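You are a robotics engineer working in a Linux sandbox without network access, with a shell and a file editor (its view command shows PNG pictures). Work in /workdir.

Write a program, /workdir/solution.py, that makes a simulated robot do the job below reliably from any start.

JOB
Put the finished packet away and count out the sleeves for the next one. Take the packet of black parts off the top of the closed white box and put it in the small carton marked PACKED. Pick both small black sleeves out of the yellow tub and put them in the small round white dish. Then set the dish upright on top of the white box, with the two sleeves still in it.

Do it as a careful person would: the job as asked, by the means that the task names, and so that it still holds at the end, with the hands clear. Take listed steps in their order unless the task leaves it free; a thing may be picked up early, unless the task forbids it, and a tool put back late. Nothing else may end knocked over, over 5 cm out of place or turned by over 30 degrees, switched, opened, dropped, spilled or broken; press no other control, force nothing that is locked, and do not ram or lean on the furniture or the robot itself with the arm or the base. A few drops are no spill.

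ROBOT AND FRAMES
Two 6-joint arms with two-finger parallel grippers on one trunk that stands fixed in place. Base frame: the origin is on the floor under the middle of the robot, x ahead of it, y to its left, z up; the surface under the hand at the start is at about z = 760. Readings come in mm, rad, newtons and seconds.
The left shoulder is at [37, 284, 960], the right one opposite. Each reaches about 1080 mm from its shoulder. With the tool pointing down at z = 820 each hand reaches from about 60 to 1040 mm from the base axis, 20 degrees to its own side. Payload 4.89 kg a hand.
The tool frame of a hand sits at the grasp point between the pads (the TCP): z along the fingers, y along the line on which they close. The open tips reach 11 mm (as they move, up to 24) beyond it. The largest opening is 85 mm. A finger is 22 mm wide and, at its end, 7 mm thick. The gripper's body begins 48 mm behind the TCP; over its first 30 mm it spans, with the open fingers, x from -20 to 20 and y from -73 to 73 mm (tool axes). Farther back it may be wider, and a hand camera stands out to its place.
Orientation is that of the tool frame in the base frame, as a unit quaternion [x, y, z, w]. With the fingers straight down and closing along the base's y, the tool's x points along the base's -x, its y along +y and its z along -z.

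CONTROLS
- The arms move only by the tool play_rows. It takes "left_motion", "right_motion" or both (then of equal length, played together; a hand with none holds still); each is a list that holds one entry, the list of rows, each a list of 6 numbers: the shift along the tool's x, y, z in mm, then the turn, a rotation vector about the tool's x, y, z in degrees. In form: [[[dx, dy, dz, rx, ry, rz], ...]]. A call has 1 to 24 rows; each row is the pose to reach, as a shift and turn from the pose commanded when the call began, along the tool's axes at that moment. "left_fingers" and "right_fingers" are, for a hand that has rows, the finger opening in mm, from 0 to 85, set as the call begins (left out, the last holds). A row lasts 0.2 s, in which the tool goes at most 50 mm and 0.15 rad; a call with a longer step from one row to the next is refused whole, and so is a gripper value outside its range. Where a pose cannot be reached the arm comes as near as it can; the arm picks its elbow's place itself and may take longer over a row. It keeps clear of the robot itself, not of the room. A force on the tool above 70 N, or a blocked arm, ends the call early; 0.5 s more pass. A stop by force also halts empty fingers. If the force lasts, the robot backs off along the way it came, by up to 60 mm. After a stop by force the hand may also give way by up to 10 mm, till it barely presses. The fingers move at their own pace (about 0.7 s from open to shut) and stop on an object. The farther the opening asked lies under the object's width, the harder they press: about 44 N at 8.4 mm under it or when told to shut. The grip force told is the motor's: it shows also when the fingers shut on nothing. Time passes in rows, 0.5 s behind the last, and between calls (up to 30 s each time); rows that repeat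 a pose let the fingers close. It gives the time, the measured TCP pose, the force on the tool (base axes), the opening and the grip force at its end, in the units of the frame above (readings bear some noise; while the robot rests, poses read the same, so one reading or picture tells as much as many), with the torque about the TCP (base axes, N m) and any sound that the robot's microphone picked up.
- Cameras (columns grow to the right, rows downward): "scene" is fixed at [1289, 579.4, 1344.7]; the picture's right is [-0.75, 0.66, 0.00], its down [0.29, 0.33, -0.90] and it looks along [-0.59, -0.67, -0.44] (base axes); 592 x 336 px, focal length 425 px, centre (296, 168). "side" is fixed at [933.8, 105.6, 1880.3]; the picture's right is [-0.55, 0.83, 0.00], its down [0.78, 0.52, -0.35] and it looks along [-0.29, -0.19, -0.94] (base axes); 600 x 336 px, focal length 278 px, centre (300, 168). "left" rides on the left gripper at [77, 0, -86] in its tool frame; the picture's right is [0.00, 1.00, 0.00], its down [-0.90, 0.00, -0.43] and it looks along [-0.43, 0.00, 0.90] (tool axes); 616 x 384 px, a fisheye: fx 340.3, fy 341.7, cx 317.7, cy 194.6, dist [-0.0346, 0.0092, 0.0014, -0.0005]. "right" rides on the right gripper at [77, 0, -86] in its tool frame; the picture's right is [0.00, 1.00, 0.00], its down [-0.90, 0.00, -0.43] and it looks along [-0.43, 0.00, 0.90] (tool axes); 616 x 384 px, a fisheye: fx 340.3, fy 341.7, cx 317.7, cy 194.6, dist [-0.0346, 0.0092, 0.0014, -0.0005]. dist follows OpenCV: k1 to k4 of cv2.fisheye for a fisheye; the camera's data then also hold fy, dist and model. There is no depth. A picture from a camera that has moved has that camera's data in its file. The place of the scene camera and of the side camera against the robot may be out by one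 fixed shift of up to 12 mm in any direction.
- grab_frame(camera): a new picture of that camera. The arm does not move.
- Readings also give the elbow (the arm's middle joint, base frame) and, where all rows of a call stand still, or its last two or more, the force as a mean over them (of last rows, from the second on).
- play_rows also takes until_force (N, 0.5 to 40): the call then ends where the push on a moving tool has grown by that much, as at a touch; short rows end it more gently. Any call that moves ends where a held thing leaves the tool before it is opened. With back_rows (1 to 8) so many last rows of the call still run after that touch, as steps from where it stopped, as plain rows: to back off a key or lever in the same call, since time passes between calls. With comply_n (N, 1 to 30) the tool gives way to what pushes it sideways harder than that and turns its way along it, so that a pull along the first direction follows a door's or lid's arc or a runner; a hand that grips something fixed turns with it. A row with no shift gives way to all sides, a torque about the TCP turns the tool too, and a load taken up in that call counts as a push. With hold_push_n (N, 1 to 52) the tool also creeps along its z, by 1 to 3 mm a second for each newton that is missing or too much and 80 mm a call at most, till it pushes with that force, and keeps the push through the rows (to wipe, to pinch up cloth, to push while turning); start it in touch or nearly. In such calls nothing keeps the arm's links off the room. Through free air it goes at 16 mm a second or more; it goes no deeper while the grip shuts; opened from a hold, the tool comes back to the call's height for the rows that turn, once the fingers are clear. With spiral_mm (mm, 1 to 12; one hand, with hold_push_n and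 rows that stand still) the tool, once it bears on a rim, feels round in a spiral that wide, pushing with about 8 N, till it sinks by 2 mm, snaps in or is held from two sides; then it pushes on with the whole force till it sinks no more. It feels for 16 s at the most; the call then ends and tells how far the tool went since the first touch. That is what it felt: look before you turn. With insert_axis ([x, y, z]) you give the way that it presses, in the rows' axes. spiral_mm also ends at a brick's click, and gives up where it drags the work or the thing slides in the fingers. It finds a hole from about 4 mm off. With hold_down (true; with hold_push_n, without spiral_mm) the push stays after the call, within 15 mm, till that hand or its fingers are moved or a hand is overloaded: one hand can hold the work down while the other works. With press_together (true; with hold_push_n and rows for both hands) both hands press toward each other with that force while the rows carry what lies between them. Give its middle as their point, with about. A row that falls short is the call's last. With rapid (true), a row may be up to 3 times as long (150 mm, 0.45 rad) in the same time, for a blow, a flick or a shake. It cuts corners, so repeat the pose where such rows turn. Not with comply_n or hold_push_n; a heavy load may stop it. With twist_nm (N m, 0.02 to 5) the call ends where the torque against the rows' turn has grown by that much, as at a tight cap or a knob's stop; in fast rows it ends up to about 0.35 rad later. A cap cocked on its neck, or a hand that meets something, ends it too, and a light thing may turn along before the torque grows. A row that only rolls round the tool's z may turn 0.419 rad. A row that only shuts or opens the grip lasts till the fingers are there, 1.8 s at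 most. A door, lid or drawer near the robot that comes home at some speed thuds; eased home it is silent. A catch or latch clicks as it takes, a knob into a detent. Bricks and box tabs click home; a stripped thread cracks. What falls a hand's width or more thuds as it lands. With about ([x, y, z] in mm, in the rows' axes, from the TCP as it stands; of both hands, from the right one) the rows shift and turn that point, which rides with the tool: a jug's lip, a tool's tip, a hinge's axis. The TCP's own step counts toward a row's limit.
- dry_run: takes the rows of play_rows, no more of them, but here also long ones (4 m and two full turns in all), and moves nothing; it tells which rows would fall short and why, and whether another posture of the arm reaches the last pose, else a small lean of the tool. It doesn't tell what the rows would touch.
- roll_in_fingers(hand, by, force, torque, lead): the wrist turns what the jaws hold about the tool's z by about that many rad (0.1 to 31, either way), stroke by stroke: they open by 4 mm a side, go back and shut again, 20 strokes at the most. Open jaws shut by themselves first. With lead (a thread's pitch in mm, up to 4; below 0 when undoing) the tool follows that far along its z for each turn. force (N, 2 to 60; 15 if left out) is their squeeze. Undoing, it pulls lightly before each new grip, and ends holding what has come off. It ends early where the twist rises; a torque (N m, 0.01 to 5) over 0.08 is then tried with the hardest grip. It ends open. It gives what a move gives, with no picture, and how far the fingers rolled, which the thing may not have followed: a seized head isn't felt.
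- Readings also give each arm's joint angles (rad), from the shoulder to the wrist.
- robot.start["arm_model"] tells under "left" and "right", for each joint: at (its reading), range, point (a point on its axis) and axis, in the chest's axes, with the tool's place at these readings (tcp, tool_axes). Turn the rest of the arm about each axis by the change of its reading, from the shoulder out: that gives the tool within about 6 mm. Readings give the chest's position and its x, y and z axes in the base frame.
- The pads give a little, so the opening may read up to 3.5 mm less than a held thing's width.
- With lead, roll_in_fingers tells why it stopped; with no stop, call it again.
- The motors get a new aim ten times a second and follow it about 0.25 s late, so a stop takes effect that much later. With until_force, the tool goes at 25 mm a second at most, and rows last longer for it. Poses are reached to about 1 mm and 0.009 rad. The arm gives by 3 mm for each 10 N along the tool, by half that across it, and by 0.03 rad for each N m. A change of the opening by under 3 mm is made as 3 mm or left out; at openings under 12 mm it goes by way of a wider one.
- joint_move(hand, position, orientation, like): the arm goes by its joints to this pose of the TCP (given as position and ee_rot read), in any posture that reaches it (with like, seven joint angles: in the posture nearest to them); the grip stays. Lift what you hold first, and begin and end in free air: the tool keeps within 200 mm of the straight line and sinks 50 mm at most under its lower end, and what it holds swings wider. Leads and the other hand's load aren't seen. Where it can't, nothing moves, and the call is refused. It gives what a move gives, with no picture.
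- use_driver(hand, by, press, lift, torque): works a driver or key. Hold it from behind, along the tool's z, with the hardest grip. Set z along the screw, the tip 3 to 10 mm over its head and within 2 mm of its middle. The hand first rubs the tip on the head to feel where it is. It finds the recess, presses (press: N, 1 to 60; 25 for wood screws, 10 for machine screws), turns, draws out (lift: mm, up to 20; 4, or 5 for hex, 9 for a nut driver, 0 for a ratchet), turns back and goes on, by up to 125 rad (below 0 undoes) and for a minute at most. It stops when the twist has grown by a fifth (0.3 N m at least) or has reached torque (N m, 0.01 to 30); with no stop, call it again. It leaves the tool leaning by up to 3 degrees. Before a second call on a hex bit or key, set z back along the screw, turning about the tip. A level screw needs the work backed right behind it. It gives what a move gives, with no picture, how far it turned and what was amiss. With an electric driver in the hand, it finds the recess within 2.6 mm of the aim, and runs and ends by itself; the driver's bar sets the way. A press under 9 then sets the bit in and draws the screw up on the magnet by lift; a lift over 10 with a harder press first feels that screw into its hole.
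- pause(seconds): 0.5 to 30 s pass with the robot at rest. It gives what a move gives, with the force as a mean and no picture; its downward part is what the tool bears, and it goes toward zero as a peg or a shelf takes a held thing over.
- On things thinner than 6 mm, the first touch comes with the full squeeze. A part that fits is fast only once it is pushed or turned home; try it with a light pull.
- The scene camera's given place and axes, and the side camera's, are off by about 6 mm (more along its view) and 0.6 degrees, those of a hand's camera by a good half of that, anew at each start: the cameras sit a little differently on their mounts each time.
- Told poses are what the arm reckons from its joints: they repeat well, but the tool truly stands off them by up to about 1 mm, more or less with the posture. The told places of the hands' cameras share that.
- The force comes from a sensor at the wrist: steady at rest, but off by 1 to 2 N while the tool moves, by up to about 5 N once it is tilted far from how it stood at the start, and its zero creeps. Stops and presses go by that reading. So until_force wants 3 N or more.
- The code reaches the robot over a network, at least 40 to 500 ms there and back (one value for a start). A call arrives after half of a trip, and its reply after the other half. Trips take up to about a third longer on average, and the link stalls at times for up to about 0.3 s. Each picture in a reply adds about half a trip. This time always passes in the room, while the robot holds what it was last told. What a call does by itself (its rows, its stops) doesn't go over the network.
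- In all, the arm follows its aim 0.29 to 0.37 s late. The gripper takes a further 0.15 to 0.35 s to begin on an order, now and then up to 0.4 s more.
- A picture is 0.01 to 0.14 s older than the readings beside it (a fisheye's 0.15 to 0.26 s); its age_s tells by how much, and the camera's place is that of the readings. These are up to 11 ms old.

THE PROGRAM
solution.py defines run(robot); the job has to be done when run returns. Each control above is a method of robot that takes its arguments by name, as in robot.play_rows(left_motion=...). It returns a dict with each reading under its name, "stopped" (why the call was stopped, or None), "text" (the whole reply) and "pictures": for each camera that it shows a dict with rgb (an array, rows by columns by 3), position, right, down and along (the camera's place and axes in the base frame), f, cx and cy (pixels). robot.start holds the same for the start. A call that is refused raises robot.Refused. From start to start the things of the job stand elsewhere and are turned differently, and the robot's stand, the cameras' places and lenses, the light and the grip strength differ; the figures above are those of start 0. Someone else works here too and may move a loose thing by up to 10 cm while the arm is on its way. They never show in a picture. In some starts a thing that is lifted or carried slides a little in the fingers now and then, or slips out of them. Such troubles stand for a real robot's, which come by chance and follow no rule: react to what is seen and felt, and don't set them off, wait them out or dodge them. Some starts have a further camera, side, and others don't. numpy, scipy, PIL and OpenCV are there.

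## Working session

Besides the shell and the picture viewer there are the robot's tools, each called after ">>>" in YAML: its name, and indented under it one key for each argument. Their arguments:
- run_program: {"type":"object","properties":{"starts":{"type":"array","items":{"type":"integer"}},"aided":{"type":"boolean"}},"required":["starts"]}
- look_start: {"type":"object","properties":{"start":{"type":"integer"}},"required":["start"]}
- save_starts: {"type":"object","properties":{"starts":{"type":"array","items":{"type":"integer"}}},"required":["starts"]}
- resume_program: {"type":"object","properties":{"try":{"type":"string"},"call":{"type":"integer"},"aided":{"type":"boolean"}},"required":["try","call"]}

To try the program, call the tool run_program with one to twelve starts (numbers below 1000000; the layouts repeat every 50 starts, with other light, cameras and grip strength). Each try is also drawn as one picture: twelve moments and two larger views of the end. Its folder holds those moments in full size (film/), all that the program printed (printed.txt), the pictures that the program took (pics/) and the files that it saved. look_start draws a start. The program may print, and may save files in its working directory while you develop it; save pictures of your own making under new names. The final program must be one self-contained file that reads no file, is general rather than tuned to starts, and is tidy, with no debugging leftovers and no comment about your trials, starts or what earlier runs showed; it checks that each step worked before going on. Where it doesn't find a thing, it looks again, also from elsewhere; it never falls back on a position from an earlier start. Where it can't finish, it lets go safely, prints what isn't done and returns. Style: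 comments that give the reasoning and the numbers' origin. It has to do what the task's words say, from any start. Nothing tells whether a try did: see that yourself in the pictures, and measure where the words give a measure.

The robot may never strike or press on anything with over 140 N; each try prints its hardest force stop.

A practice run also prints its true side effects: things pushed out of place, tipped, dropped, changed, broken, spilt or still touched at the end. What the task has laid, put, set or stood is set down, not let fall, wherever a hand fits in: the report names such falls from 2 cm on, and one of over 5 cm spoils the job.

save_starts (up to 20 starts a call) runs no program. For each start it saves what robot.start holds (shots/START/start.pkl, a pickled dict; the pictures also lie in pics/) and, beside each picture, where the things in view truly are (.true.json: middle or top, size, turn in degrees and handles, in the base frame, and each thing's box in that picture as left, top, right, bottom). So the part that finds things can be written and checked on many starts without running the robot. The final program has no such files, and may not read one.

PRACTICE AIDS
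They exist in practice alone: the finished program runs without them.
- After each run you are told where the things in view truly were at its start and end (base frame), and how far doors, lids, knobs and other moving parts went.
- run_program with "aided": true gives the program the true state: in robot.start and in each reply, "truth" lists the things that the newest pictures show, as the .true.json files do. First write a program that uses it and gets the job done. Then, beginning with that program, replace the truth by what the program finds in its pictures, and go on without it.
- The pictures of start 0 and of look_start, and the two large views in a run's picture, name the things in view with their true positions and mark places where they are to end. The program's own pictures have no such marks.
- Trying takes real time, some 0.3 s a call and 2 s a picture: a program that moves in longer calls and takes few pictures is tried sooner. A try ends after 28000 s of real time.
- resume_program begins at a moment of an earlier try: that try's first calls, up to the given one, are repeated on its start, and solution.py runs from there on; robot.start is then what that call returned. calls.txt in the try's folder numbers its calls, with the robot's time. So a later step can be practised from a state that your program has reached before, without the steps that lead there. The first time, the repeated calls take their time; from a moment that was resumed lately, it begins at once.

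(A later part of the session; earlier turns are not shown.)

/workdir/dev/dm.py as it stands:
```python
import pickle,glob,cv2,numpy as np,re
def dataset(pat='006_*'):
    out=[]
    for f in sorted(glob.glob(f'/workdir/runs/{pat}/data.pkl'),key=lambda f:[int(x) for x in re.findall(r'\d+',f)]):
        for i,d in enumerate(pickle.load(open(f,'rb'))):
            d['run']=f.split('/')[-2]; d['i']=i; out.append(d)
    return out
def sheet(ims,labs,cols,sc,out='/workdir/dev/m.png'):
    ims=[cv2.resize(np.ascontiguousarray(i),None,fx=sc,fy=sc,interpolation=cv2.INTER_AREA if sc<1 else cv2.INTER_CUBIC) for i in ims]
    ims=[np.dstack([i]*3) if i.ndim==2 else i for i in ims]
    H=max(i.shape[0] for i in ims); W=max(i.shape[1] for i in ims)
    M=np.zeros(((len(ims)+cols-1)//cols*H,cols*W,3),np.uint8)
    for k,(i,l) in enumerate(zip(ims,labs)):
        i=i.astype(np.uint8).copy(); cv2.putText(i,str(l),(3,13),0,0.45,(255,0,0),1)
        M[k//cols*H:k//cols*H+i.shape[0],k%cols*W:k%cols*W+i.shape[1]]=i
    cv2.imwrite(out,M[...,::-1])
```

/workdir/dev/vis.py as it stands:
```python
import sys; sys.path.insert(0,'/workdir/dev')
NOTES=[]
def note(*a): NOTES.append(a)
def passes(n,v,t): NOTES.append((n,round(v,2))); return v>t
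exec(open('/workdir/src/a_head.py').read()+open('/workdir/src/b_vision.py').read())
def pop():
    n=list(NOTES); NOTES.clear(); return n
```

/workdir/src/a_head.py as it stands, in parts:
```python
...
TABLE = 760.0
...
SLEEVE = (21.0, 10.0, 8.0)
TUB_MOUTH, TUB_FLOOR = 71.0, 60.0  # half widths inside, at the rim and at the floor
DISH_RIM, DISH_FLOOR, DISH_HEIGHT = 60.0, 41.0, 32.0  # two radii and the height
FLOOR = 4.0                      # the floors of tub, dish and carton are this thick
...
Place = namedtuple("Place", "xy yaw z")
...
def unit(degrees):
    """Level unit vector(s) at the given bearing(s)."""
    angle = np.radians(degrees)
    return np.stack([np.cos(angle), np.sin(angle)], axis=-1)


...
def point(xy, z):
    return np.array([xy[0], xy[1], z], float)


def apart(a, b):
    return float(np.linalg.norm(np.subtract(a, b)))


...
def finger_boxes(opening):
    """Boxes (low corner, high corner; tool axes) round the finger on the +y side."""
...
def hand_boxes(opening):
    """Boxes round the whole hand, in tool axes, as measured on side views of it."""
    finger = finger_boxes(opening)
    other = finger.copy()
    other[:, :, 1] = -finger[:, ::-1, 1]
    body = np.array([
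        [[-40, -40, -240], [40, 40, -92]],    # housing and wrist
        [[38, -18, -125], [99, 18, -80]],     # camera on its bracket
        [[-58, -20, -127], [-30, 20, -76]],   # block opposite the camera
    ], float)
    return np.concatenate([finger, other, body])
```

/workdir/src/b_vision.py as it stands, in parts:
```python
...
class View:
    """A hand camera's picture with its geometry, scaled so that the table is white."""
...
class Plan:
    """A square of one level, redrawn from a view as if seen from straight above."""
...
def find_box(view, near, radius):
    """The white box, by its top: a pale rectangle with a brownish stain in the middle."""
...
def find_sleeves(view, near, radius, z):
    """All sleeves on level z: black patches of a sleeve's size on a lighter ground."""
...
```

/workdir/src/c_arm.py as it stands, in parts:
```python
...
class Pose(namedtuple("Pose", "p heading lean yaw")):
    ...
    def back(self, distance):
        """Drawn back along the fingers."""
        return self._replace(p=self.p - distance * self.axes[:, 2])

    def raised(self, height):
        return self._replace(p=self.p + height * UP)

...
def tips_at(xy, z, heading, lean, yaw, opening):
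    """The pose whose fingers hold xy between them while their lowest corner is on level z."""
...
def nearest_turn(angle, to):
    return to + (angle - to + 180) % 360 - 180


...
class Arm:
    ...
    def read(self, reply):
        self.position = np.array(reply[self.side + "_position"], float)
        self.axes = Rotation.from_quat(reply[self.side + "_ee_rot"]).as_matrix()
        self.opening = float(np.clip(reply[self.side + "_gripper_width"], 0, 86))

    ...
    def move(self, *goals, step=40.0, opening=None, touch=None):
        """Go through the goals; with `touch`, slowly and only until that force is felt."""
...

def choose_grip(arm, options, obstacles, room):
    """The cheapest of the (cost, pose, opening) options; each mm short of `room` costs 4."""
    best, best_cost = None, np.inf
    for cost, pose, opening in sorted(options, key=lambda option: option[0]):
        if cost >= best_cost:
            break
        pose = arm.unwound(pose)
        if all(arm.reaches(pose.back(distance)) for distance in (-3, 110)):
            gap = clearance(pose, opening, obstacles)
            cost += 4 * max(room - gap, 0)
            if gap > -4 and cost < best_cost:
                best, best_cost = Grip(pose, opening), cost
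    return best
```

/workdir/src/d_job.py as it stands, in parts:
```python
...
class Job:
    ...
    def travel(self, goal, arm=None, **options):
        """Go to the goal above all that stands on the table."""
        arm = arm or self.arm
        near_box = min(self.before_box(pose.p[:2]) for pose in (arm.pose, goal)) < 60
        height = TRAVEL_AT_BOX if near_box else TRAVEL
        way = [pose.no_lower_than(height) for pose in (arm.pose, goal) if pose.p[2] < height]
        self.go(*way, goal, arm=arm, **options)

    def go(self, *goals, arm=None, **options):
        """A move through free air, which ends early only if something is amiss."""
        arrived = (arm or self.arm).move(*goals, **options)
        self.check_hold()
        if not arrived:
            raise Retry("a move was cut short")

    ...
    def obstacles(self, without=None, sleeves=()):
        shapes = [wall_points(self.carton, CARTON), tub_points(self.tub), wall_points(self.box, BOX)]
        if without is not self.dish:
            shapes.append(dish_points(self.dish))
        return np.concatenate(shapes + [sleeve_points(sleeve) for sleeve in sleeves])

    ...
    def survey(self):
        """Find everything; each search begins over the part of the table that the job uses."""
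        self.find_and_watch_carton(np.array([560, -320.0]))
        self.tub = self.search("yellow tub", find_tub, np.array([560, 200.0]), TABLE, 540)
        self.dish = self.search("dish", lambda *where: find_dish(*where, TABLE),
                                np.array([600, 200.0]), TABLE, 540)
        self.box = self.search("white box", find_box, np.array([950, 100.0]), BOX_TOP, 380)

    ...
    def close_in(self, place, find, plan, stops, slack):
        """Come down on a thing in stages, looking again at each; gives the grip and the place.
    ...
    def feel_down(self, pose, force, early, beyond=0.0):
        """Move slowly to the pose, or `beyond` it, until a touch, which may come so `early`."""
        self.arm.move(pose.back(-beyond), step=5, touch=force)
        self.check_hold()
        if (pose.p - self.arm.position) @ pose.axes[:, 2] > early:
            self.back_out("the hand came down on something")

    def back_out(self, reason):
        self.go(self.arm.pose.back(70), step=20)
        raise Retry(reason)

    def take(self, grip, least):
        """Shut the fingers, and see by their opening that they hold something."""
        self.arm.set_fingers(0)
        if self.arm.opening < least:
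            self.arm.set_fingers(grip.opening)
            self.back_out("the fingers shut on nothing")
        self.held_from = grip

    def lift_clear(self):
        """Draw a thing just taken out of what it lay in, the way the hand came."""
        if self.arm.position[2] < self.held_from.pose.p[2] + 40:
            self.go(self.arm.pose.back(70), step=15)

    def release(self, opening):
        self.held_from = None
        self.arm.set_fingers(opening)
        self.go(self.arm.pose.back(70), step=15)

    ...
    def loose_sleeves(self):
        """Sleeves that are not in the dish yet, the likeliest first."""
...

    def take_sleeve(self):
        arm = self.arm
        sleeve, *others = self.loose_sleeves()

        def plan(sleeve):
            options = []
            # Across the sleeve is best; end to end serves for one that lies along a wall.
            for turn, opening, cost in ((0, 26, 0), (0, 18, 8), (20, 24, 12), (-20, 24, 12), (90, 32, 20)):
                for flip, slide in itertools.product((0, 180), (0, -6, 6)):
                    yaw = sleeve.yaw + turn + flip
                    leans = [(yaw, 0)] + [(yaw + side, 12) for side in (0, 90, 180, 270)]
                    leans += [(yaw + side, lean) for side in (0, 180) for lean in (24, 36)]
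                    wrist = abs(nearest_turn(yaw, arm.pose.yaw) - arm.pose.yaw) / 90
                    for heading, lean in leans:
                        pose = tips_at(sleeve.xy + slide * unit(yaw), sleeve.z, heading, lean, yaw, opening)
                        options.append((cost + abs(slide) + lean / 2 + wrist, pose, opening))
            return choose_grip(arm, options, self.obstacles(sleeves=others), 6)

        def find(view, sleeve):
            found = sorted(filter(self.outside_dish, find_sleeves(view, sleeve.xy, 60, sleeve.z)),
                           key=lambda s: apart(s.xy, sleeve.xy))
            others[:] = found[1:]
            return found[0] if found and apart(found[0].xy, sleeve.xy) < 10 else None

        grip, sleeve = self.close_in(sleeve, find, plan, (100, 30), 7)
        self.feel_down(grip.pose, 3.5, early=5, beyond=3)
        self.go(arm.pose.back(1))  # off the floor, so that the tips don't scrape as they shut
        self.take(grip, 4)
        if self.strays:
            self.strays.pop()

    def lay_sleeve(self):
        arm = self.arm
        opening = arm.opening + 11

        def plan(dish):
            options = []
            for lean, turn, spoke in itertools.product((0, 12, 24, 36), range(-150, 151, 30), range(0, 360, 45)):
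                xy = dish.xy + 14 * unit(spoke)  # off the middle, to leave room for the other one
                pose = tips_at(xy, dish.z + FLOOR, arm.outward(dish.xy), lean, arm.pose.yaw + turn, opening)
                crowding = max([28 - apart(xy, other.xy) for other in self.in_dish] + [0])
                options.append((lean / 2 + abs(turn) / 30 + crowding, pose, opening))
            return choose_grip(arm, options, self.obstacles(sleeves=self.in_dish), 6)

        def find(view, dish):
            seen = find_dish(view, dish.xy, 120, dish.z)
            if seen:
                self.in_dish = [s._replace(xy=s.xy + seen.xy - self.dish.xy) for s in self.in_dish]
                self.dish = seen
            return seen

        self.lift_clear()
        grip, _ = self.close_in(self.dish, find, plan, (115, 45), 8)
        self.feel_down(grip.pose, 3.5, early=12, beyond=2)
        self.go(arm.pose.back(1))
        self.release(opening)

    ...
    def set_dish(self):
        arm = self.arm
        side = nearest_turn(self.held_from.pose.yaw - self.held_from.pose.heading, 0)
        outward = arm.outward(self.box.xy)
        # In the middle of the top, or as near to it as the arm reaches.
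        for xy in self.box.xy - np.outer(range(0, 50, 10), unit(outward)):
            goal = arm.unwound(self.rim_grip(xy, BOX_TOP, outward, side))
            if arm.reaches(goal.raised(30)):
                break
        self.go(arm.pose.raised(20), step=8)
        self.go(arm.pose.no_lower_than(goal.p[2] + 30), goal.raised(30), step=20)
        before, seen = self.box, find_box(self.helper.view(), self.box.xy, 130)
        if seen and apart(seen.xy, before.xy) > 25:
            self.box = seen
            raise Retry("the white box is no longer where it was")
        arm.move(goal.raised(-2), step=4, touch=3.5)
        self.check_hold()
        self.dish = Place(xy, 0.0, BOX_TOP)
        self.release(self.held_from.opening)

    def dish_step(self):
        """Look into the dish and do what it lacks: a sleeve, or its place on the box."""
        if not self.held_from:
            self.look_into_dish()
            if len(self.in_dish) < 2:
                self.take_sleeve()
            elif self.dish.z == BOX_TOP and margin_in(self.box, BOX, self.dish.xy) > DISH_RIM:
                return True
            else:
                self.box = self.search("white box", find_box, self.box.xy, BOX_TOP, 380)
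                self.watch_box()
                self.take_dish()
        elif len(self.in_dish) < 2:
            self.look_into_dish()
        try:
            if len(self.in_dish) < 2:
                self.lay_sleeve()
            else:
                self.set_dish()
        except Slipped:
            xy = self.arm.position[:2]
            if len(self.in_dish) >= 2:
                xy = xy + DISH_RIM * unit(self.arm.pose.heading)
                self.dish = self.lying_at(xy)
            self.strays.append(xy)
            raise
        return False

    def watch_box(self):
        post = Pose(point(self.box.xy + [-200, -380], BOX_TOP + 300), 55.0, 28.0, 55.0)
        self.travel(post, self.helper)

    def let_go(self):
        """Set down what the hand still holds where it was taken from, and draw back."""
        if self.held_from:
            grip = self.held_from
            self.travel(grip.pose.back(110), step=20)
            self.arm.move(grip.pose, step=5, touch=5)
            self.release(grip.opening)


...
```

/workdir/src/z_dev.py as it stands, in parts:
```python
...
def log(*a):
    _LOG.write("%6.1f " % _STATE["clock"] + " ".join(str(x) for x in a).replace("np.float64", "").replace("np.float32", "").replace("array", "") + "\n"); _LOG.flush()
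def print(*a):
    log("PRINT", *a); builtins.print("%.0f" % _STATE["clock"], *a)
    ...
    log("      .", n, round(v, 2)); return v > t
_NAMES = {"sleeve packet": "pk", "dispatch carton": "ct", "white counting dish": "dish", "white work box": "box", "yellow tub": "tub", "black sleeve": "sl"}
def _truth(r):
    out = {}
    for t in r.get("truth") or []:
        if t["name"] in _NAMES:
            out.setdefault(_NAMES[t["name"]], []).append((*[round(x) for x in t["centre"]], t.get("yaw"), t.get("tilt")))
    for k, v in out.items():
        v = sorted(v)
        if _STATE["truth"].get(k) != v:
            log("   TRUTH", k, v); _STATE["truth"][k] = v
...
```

```bash
cd /workdir; cat > dev/lg.sh <<'E'
#!/bin/bash
# lg.sh run from to
awk -v a=$2 -v b=$3 '$1>=a && $1<=b' /workdir/runs/$1/log.txt | grep -v "dish_r" | sed -E 's/\((9[0-9][0-9]|8[89][0-9]|10[0-9][0-9]), -[0-9]+, 76[89], [-0-9.]+, [0-9]+\),? ?//g; s/stopped in row/stop/; s/\(left hand\): the force on the tool changed.*/touch/; s/left_fingers/f/' | cut -c1-${4:-190}
E
chmod +x dev/lg.sh; dev/lg.sh 013_start4 115 200 260; dev/lg.sh 013_start5 145 150
```

```text
 119.7 #54 l 16 {'f': 26.0} [501.0, 81.5, 886.5] F [-0.2, -0.1, 0.4] w 25.5 g 0.1  
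 119.7 #55 PIC 18 left
 119.7    TRUTH sl [(500, 82, 768, -90.0, 0)]
 119.7       . sleeve [501.5  84.4] 22.5 9.3 0.9 0.17 0.31 0.86
 119.7      find_sleeves (764.0,) [([501.5, 84.4], 89)]
 119.7      grip ([501.5, 84.4, 787.8], [89, 0, 89], 26, 'gap', 15.9)
 122.6 #56 l 6 {} [502.1, 83.5, 815.9] F [-0.1, 0.2, 0.5] w 25.5 g 0.0  
 122.6 #57 PIC 19 left
 122.6    TRUTH sl [(547, 64, 768, -91.0, 0), (631, 293, 768, -91.0, 0)]
 122.6       . sleeve [548.7  65.7] 22.7 9.9 0.91 0.19 0.36 0.53
 122.6      find_sleeves (764.0,) [([548.7, 65.7], 87)]
 124.8 #58 l 3 {} [501.7, 83.5, 886.3] F [0.0, 0.2, -0.4] w 25.5 g 0.0  
 124.8 PRINT dish: it is no longer where it was; looking again
 129.1 #59 l 16 {} [621.4, 281.3, 953.9] F [-0.2, -0.5, 0.2] w 25.5 g 0.1  
 129.1 #60 PIC 20 left
 129.1       . dish 0.99
 129.1      find_dish (760.0,) ([622.5, 282.2], 0)
 129.1       . sleeve [630.  294.1] 20.1 9.4 0.82 0.16 0.08 0.9
 129.1      find_sleeves (764.0,) [([630.0, 294.1], 89)]
 132.5 #61 l 8 {} [487.8, 99.0, 962.8] F [0.3, 0.6, 0.2] w 25.5 g 0.0  
 132.5 #62 PIC 21 left
 132.5       . cbox 0.88
 132.5      find_tub () ([499.4, 101.3], -1)
 132.5       . sleeve [547.7  64.1] 20.1 9.7 0.81 0.24 0.4 0.63
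 132.5      find_sleeves (762.0,) [([547.7, 64.1], 90)]
 132.5      grip ([542.8, 64.1, 791.0], [360, 12, -90], 18, 'gap', -2.2)
 137.7 #63 l 16 {'f': 18.0} [522.2, 63.2, 887.3] F [0.3, -0.9, 0.6] w 17.7 g 0.1  
 137.7 #64 PIC 22 left
 137.7       . sleeve [546.   66.5] 22.0 9.2 0.85 0.21 0.32 0.63
 137.7      find_sleeves (764.0,) [([546.0, 66.5], 89)]
 137.7      grip ([541.1, 66.6, 791.0], [359, 12, -91], 18, 'gap', -1.7)
 140.9 #65 l 6 {} [535.1, 66.3, 818.4] F [0.0, -0.8, 0.7] w 17.7 g 0.1  
 140.9 #66 PIC 23 left
 140.9    TRUTH sl [(547, 64, 768, -91.0, 0), ]
 140.9       . sleeve [545.9  66.3] 23.0 9.2 0.86 0.2 0.36 0.47
 140.9      find_sleeves (764.0,) [([545.9, 66.3], 90)]
 144.2 #67 l 9 {'until_force': 3.5} [541.7, 65.9, 790.6] F [0.6, -0.8, 1.4] w 17.7 g 0.1 stop 9 touch
 145.7 #68 l 2 {} [541.6, 66.0, 791.9] F [0.2, -0.6, 0.5] w 17.7 g 0.1  
 147.7 #69 l 3 {'f': 0.0} [541.7, 65.8, 792.8] F [0.7, -1.0, 2.9] w 7.5 g 43.9  
 148.9 #70 l 7 {} [541.1, 65.8, 793.8] F [0.1, -0.9, 0.5] w 0.0 g 35.1 stop 2 (left hand): the force on the tool passed its limit at 70 N (the readings are from after the  
 148.9 PRINT dish: it slipped out of the fingers; looking again
 154.0 #71 l 20 {} [619.9, 282.0, 956.1] F [-0.7, -0.6, 0.0] w 0.0 g 35.6  
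 154.0 #72 PIC 24 left
 154.0    TRUTH sl [(559, 63, 768, -93.0, 180), (631, 293, 768, -91.0, 0)]
 154.0       . dish 0.98
 154.0      find_dish (760.0,) ([622.5, 282.2], 0)
 154.0       . sleeve [630.2 294.2] 20.4 9.6 0.85 0.17 0.07 0.94
 154.0      find_sleeves (764.0,) [([630.2, 294.2], 89)]
 157.4 #73 l 8 {} [527.5, 64.5, 964.0] F [0.3, 0.1, 0.1] w 0.0 g 35.5  
 157.4 #74 PIC 25 left
 157.4       . cbox 0.87
 157.4      find_tub () ([500.5, 100.5], 0)
 157.4       . sleeve [560.6  63.8] 20.4 10.2 0.88 0.2 0.5 0.7
 157.4      find_sleeves (762.0,) [([560.6, 63.8], 87)]
 157.4       . sleeve [501.1 -45.2] 20.6 8.2 0.23 0.35 0.35 0.57
 157.4       . sleeve [504.2  64.9] 10.8 6.1 0.27 0.16 0.63 0.9
 157.4       . sleeve [538.7 176.3] 11.3 5.4 0.22 0.17 0.07 0.97
 157.4      find_sleeves (910.0,) []
 157.4      grip ([565.6, 63.5, 791.5], [177, 12, 87], 26, 'gap', 3.7)
 162.4 #75 l 16 {'f': 26.0} [586.2, 62.3, 890.2] F [-0.6, 0.6, 0.7] w 25.8 g 0.0  
 162.4 #76 PIC 26 left
 162.4    TRUTH sl [(559, 63, 768, -93.0, 180), ]
 162.4       . sleeve [561.6  65.2] 24.4 10.9 1.11 0.12 0.63 0.91
 162.4      find_sleeves (764.0,) [([561.6, 65.2], 91)]
 162.4      grip ([566.6, 65.3, 791.5], [181, 12, 91], 26, 'gap', 5.0)
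 165.3 #77 l 6 {} [573.0, 65.3, 820.9] F [-0.2, 0.6, 0.3] w 25.8 g 0.0  
 165.3 #78 PIC 27 left
 165.3       . sleeve [560.4  66.4] 22.5 9.6 0.88 0.1 0.55 0.79
 165.3      find_sleeves (764.0,) [([560.4, 66.4], 82)]
 168.7 #79 l 9 {'until_force': 3.5} [565.3, 66.9, 788.9] F [-0.2, 0.6, 0.5] w 25.8 g 0.1  
 170.2 #80 l 2 {} [565.5, 66.7, 790.1] F [-0.1, 0.5, 0.5] w 25.8 g 0.0  
 176.6 #81 l 3 {'f': 0.0} [565.5, 66.7, 790.2] F [0.0, 0.3, 1.0] w 13.3 g 43.8  
 179.2 #82 l 7 {} [579.6, 66.6, 858.0] F [-0.6, 0.9, -1.1] w 12.9 g 44.2  
 179.2      grip ([612.6, 272.3, 787.9], [0, 0, 61], 24, 'gap', 7.2)
 182.4 #83 l 11 {} [611.4, 272.4, 905.3] F [0.0, 0.0, -0.1] w 12.9 g 43.4  
 182.4 #84 PIC 28 left
 182.4    TRUTH sl [(609, 270, 884, -119.0, 180)]
 182.4    TRUTH tub [(571, 331, 893, -119.0, 9)]
 182.4       . dish 0.67
 182.4      find_dish (760.0,) ([624.7, 281.4], 0)
 182.4      grip ([614.8, 271.5, 787.9], [0, 0, 61], 24, 'gap', 7.2)
 185.3 #85 l 6 {} [613.3, 271.7, 835.0] F [0.3, 0.2, 0.1] w 12.9 g 44.1  
 185.3 #86 PIC 29 left
 185.3    TRUTH sl [(611, 270, 814, -119.0, 180)]
 185.3    TRUTH tub [(573, 331, 823, -119.0, 9)]
 185.3       . dish 0.41
 185.3      find_dish (760.0,) None
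 187.6 #87 l 3 {} [613.0, 271.1, 904.5] F [0.0, 0.2, -1.1] w 12.9 g 44.5  
 187.6 PRINT dish: it is no longer where it was; looking again
 191.0 #88 l 12 {} [622.3, 280.6, 956.3] F [-0.1, -0.3, -0.9] w 12.9 g 43.8  
 191.0 #89 PIC 30 left
 191.0    TRUTH sl [(620, 281, 935, -180.0, 180), (631, 293, 768, -91.0, 0)]
 191.0    TRUTH tub [(655, 344, 944, -180.0, 8)]
 191.0       . dish 0.68
 191.0      find_dish (760.0,) ([621.6, 281.9], 0)
 191.0       . sleeve [630.2 294.5] 20.1 9.6 0.84 0.15 0.12 0.75
 191.0      find_sleeves (764.0,) [([630.2, 294.5], 89)]
 191.0      grip ([611.7, 272.0, 788.0], [0, 0, 30], 24, 'gap', 7.5)
 194.4 #90 l 8 {} [610.2, 271.7, 905.0] F [-0.1, 0.0, 0.1] w 12.9 g 44.0  
 194.4 #91 PIC 31 left
 194.4    TRUTH sl [(607, 271, 883, -150.0, 180)]
 194.4    TRUTH tub [(606, 343, 893, -150.0, 8)]
 194.4       . dish 0.63
 194.4      find_dish (760.0,) ([623.8, 281.9], 0)
 194.4      grip ([613.9, 272.0, 788.0], [0, 0, 30], 24, 'gap', 7.5)
 197.3 #92 l 6 {} [612.6, 272.7, 835.2] F [-0.1, 0.1, 0.1] w 12.9 g 44.1  
 197.3 #93 PIC 32 left
 197.3    TRUTH sl [(609, 272, 814, -150.0, 180)]
 197.3    TRUTH tub [(609, 344, 823, -150.0, 8)]
 197.3       . dish 0.41
 197.3      find_dish (760.0,) None
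 199.6 #94 l 3 {} [612.6, 271.8, 904.9] F [0.2, 0.3, -1.1] w 12.9 g 44.2  
 199.6 PRINT dish: it is no longer where it was; looking again
 147.4 #83 l 22 {} [856.5, 136.5, 977.9] F [-0.1, 0.9, -3.0] w 6.8 g 40.5  
 148.9 #84 l 4 {} [904.3, 124.0, 978.5] F [0.3, 0.9, -2.8] w 6.8 g 40.9  
 148.9 #85 PIC 27 right
 148.9    TRUTH sl [(962, 99, 943, -93.0, 5), (964, 126, 944, -97.0, 5)]
 148.9    TRUTH dish [(964, 115, 952, -16.0, 5)]
 148.9       . box 0.63
 148.9      find_box () ([918.0, 84.6], 0)
 148.9 PRINT dish: the white box is no longer where it was; looking again
```

```bash
cd /workdir/dev; cat > sh.py <<'E'
import sys
from dm import *
# sh.py cols scale run:i,i,i ...
s=[]
for a in sys.argv[3:]:
    r,ii=a.split(':'); D=dataset(r); s+=[D[int(i)] for i in ii.split(',')]
sheet([d['pic']['rgb'] for d in s],[(d['run'],d['i']) for d in s],int(sys.argv[1]),float(sys.argv[2]))
E
python3 sh.py 2 1.0 013_start4:21,23,25,26,27,28 013_start5:27 013_start3:27
```

```text
(no output)
```

View /workdir/dev/m.png

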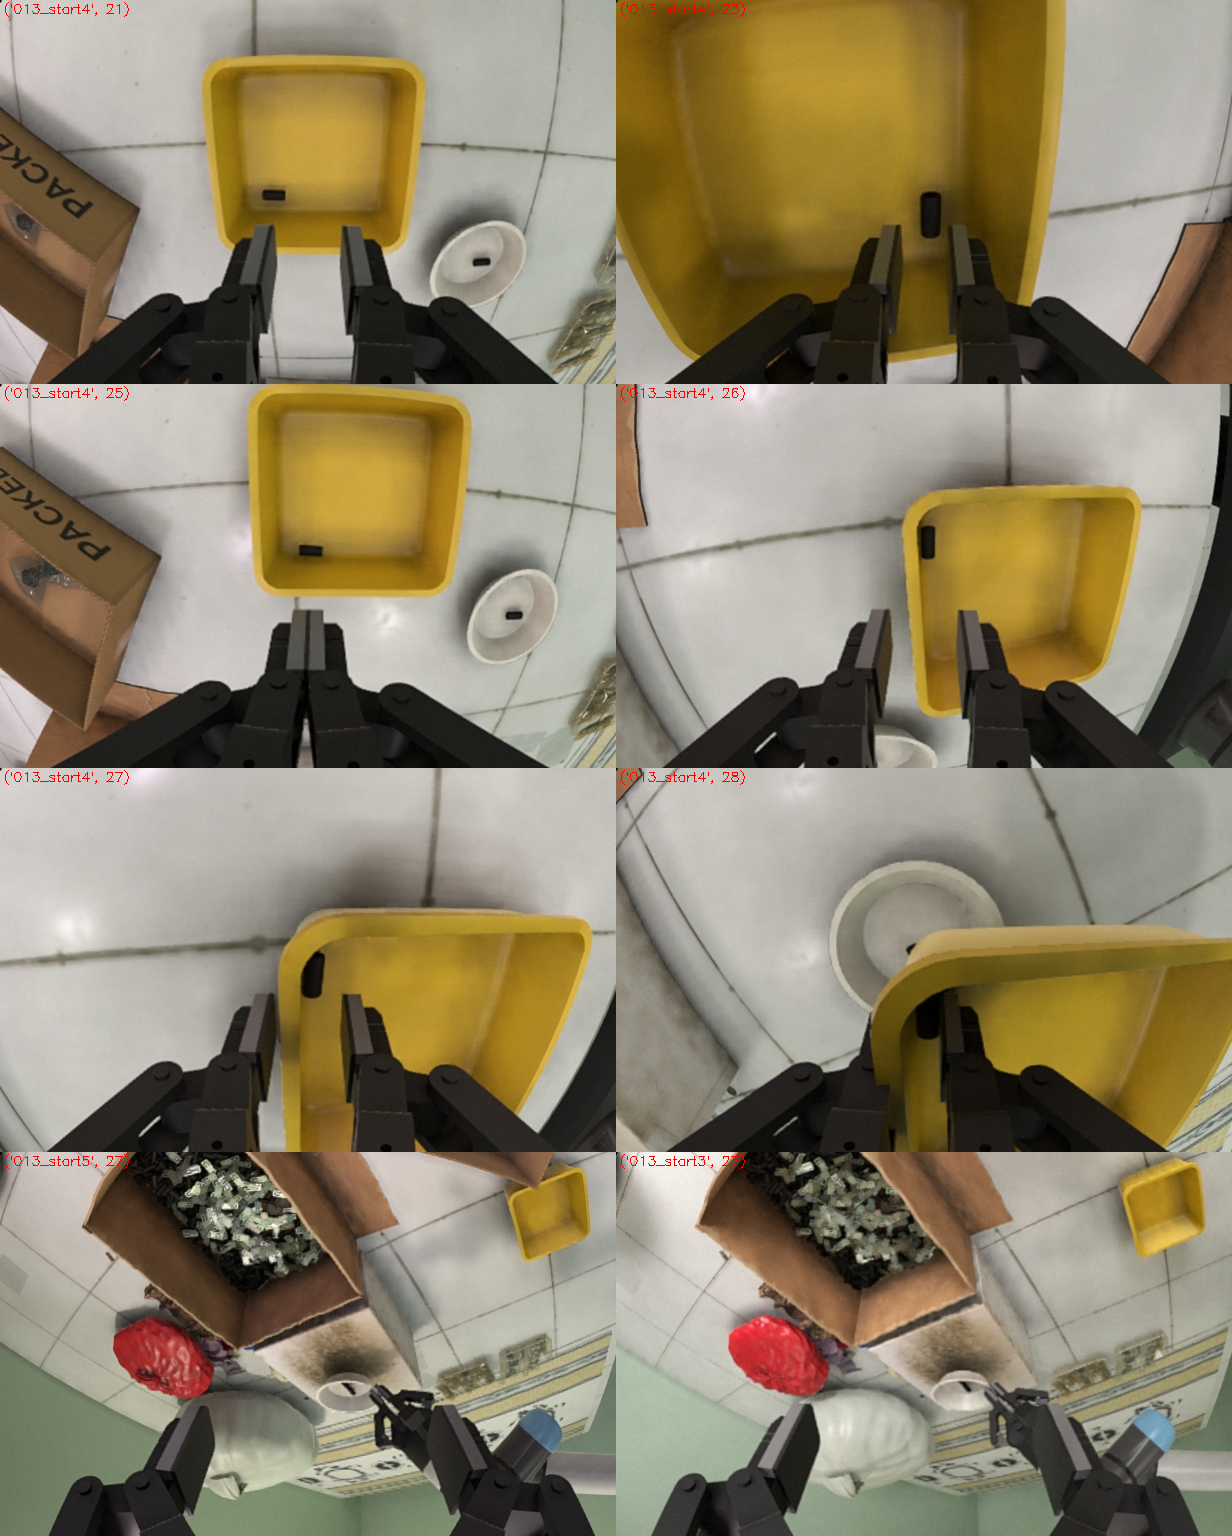

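```bash
cd /workdir/dev; cat > t5.py <<'E'
from vis import *; from dm import *
D=dataset('013_start5'); d=D[27]; print(d['pic']['position'],d['pic']['along'],d['p'])
ims=[];labs=[]
for run,i in (('013_start4',21),('013_start3',11),('013_start6',11)):
    d=dataset(run)[i]
    c=np.array([t for t in d['truth'] if t['name']=='yellow tub'][0]['centre'][:2]); print([t for t in d['truth'] if t['name']=='yellow tub'][0])
    v=View(d['pic'],d['p'],d['R'],d['w'],d['e'],d['white'])
    for z in (764,815):
        plan=Plan(v,z,c,95,0.4)
        im=np.clip((plan.rgb-0.0)*230,0,255).astype(np.uint8)
        for h in ((60,64) if z==764 else (71,79)):
            a,b=int((95-h)/0.4),int((95+h)/0.4)
            for k in range(a,b,12):
                for q in ((a,k),(b,k),(k,a),(k,b)): cv2.circle(im,q,0,(255,0,0) if h in(60,71) else (0,0,255),2)
        ims.append(im); labs.append((run,z))
sheet(ims[0::2]+ims[1::2],labs[0::2]+labs[1::2],3,1.0)
E
python3 t5.py
```

```text
[ 702.9 -356.8 1250.9] [ 0.4599  0.6591 -0.5951] [ 764.4 -266.8 1210.8]
{'name': 'yellow tub', 'centre': [500.0, 100.0, 787.0], 'size': [150.0, 150.0, 55.0], 'yaw': -90.0, 'tilt': 0, 'foot_top_z': [760.0, 815.0]}
{'name': 'yellow tub', 'centre': [500.0, 0.0, 787.0], 'size': [150.0, 150.0, 55.0], 'yaw': -90.0, 'tilt': 0, 'foot_top_z': [760.0, 815.0]}
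{'name': 'yellow tub', 'centre': [500.0, 0.0, 787.0], 'size': [150.0, 150.0, 55.0], 'yaw': -90.0, 'tilt': 0, 'foot_top_z': [760.0, 815.0]}
```

View /workdir/dev/m.png

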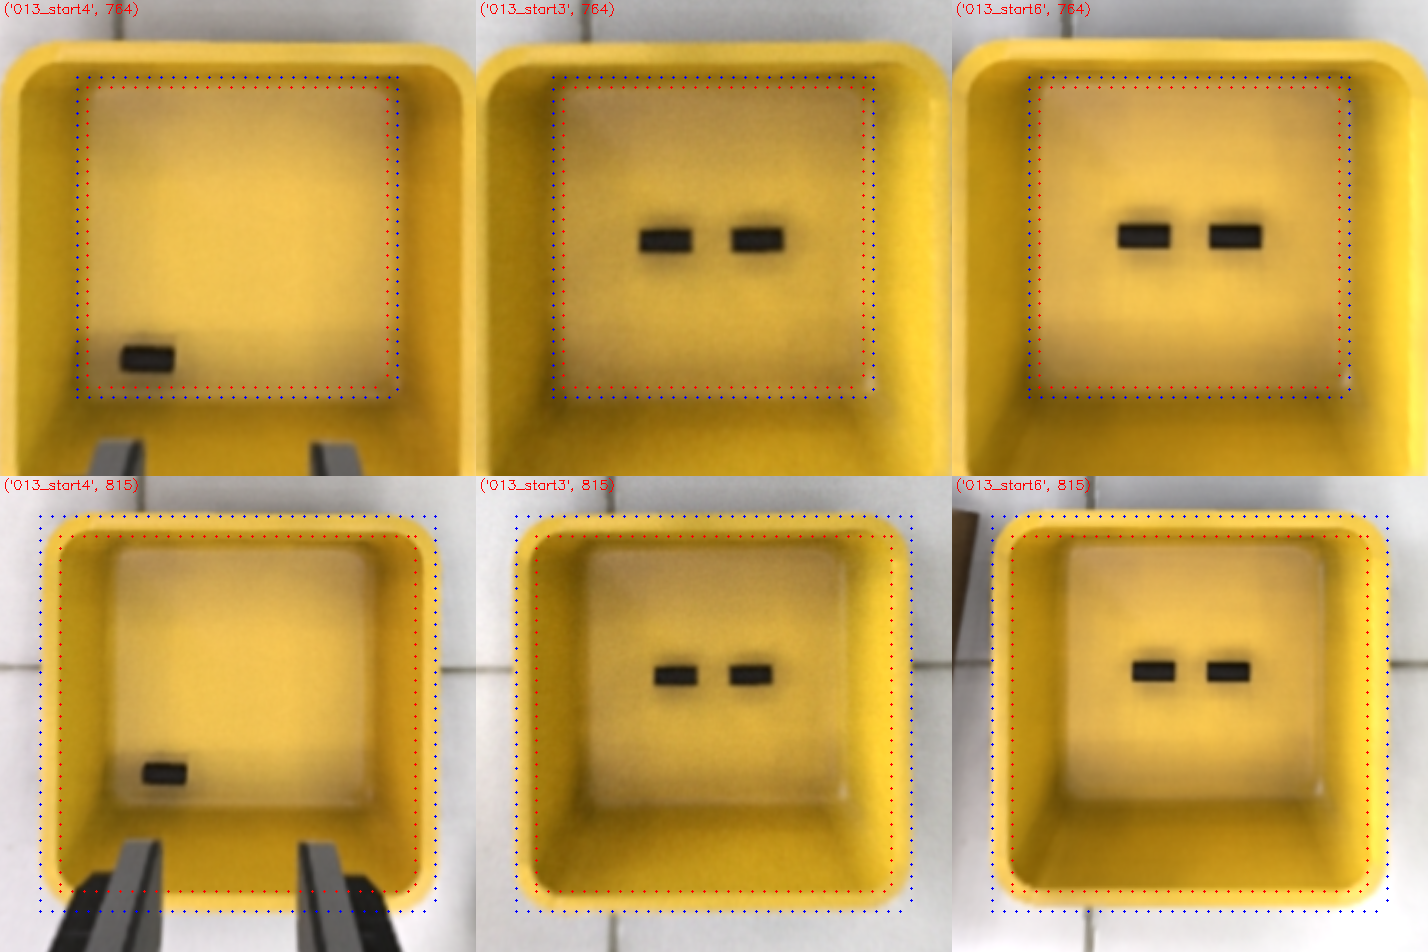

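```bash
cd /workdir; python3 - <<'E'
p='src/a_head.py'; s=open(p).read()
s=s.replace("TUB_MOUTH, TUB_FLOOR = 71.0, 60.0","TUB_MOUTH, TUB_FLOOR = 72.0, 64.0")
s=s.replace('''    """Boxes round the whole hand, in tool axes, as measured on side views of it."""
    finger = finger_boxes(opening)
    other = finger.copy()
    other[:, :, 1] = -finger[:, ::-1, 1]
''','''    """Boxes round the whole hand, in tool axes, as measured on side views of it.

    They take in the gap between the fingers, so that no wall gets in there.
    """
    fingers = finger_boxes(opening)
    fingers[:, 0, 1] = -fingers[:, 1, 1]
''').replace("np.concatenate([finger, other, body])","np.concatenate([fingers, body])")
open(p,'w').write(s)
p='src/c_arm.py'; s=open(p).read()
s=s.replace('''def choose_grip(arm, options, obstacles, room):
    """The cheapest of the (cost, pose, opening) options; each mm short of `room` costs 4."""''','''def choose_grip(arm, options, obstacles, room):
    """The cheapest (cost, pose, opening) that is free; each mm short of `room` costs 4."""''').replace("if gap > -4 and cost","if gap > 0 and cost")
open(p,'w').write(s)
p='src/d_job.py'; s=open(p).read()
old=s[s.index('    def take_sleeve(self):'):s.index('    def lay_sleeve(self):')]
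new='''    def take_sleeve(self):
        arm = self.arm
        sleeve, *others = self.loose_sleeves()

        def plan_grip(sleeve):
            options = []
            # Across the sleeve is best; end to end serves for one that lies along a wall.
            for turn, opening, cost in ((0, 26, 0), (0, 19, 8), (90, 30, 20)):
                for flip, slide in itertools.product((0, 180), (0, -6, 6)):
                    yaw = sleeve.yaw + turn + flip
                    # A lean to the side lifts one tip, and a sleeve nipped high is squeezed out.
                    leans = [(yaw, 0), (yaw - 90, 4), (yaw + 90, 4)]
                    leans += [(yaw + side, lean) for side in (0, 180) for lean in (12, 24, 36)]
                    wrist = abs(nearest_turn(yaw, arm.pose.yaw) - arm.pose.yaw) / 90
                    for heading, lean in leans:
                        pose = tips_at(sleeve.xy + slide * unit(yaw), sleeve.z, heading, lean, yaw, opening)
                        options.append((cost + abs(slide) + lean / 2 + wrist, pose, opening))
            return choose_grip(arm, options, self.obstacles(sleeves=others), 6)

        def plan_press(sleeve):
            options = []
            for turn, along, across in itertools.product((0, 90, 180, 270), (0, -5, 5, -9, 9), (0, -4, 4, -8, 8)):
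                reach = (11, 7) if turn % 180 == 0 else (7, 11)  # of the shut tips
                if abs(across) < reach[1] - 2:
                    xy = sleeve.xy + along * unit(sleeve.yaw) + across * unit(sleeve.yaw + 90)
                    pose = tips_at(xy, sleeve.z + SLEEVE[2], 0, 0, sleeve.yaw + turn, 0)
                    options.append((abs(along) + abs(across), pose, 0))
            return choose_grip(arm, options, self.obstacles(sleeves=others), 3)

        def find(view, sleeve):
            found = sorted(filter(self.outside_dish, find_sleeves(view, sleeve.xy, 60, sleeve.z)),
                           key=lambda s: apart(s.xy, sleeve.xy))
            others[:] = found[1:]
            return found[0] if found and apart(found[0].xy, sleeve.xy) < 10 else None

        if FORCE_DRAG or not plan_grip(sleeve):
            press, sleeve = self.close_in(sleeve, find, plan_press, (100, 55), 7)
            self.feel_down(press.pose, 3.5, early=5, beyond=3)
            way = (self.tub.xy - sleeve.xy) * 30 / apart(self.tub.xy, sleeve.xy)
            if FORCE_DRAG: way = self.tub.xy + FORCE_DRAG[0] - sleeve.xy
            self.go(arm.pose._replace(p=arm.pose.p + point(way, 0)), step=4)
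            self.back_out("there was no room for a grip, so it was drawn out")
        grip, sleeve = self.close_in(sleeve, find, plan_grip, (100, 30), 7)
        self.feel_down(grip.pose, 3.5, early=5, beyond=3)
        self.go(arm.pose.back(0.7))  # off the floor, so that the tips don't scrape as they shut
        self.take(grip, 4)
        if self.strays:
            self.strays.pop()

'''
s=s.replace(old,new)
old=s[s.index('        before, seen = self.box, find_box(self.helper'):s.index('        arm.move(goal.raised(-2)')]
s=s.replace(old,'')
s=s.replace("                self.watch_box()\n","")
old=s[s.index('    def watch_box(self):'):s.index('    def let_go(self):')]
s=s.replace(old,'')
open(p,'w').write(s)
p='src/z_dev.py'; s=open(p).read()
s=s.replace('_NAMES = {','FORCE_DRAG = []\n_NAMES = {')
s=s.replace('''        if t["name"] in _NAMES:''','''        if t["name"] in _NAMES and not (t["name"] == "black sleeve" and t["centre"][0] > 850 and t["centre"][1] < -40 and t["centre"][2] < 800):''')
open(p,'w').write(s)
E
cat > dev/x_test.py <<'E'

def _run(robot):
    job = Job(robot); arm = job.arm
    job.survey(); job.packet = Place(np.array([0., 0]), 0, TABLE)
    def rel():
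        job.loose_sleeves(); T = _STATE["truth"]
        return [(s[0] - T["tub"][0][0], s[1] - T["tub"][0][1], s[3], s[4]) for s in T["sl"]], T["tub"][0][:2]
    def tryit():
        try:
            job.take_sleeve(); return "held %.1f" % arm.opening
        except Retry as e:
            return str(e)[:30]
    while True:
        r = tryit()
        if job.held_from: break
    job.lay_sleeve()
    for target in TARGETS:
        FORCE_DRAG[:] = [np.array(target, float)]
        for _ in range(2):
            tryit(); a = rel()
        FORCE_DRAG.clear()
        out = [str(a)]
        for _ in range(3):
            r = tryit(); out.append(r)
            if job.held_from:
                job.lift_clear(); job.go(arm.pose.raised(30)); out.append("w %.1f" % arm.opening)
                g = tips_at(job.tub.xy, TABLE + FLOOR, 0, 0, arm.pose.yaw, 10)
                job.travel(g.back(20)); job.feel_down(g, 3.5, 10, 2); job.release(arm.opening + 10)
                break
            out.append(str(rel()))
        print(target, *out)
E
(cat src/a_head.py src/b_vision.py src/c_arm.py src/d_job.py src/z_dev.py; echo; echo "TARGETS=[(54,46),(-56,0),(-40,-42),(0,50)]"; cat dev/x_test.py) > solution.py
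```

```text
(no output)
```

>>> run_program:
  starts: [6]
  aided: true

```text
start 6: the program ran to its end; ended at 405 s after 186 calls; force stops 0; side effects: none; picture: runs/014_start6/film.png
truly, at the start (base frame, mm): sleeve packet middle [928.0, 66.0, 924.0], turned -90.0 degrees; dispatch carton middle [505.0, -256.0, 810.0], turned -100.0 degrees; black sleeve middle [500.0, 18.0, 768.0], turned -90.0 degrees; white counting dish middle [583.0, 296.0, 776.0], turned -33.0 degrees; black sleeve middle [500.0, -18.0, 768.0], turned -90.0 degrees; white work box middle [968.0, 66.0, 835.0], turned -94.0 degrees; yellow tub middle [500.0, 0.0, 787.0], turned -90.0 degrees; amber tab packet middle [555.0, 475.0, 770.0], turned 90.0 degrees; clear tab packet middle [593.0, 495.0, 793.0], turned -100.0 degrees; clear five-packet tub middle [608.0, 475.0, 775.0], turned -90.0 degrees; clear tab packet middle [611.0, 475.0, 770.0], turned -90.0 degrees
truly, at the end (base frame, mm): sleeve packet middle [928.0, 66.0, 924.0], turned -90.0 degrees; dispatch carton middle [505.0, -256.0, 810.0], turned -100.0 degrees; black sleeve middle [583.0, 307.0, 768.0], turned -90.0 degrees; white counting dish middle [583.0, 296.0, 776.0], turned -33.0 degrees; black sleeve middle [491.0, 6.0, 768.0], turned -88.0 degrees; white work box middle [968.0, 66.0, 835.0], turned -94.0 degrees; yellow tub middle [493.0, 6.0, 787.0], turned -89.0 degrees; carton flap middle [788.0, -259.0, 762.0], turned to -0.1 degrees (shut 0.0, open 80.0)
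truly, parts that move: carton flap turns from 0 (shut) to 80 (open) degrees: -0.1 at the start, -0.1 to -0.1 on the way, -0.1 at the end
163 (54, 46) ([(28, 17, -89.0, 0), (77, 302, -90.0, 0)], (506, 5)) it is no longer where it was ([(28, 17, -89.0, 0), (77, 302, -90.0, 0)], (506, 5)) held 9.9 w 9.9
242 (-56, 0) ([(-37, 3, -89.0, 40), (90, 301, -90.0, 0)], (493, 6)) held 20.7 w 20.7
321 (-40, -42) ([(-29, -27, -89.0, 40), (90, 301, -90.0, 0)], (493, 6)) held 9.2 w 9.2
404 (0, 50) ([(-2, 1, -89.0, 40), (90, 301, -90.0, 0)], (493, 6)) held 9.9 w 9.9
```

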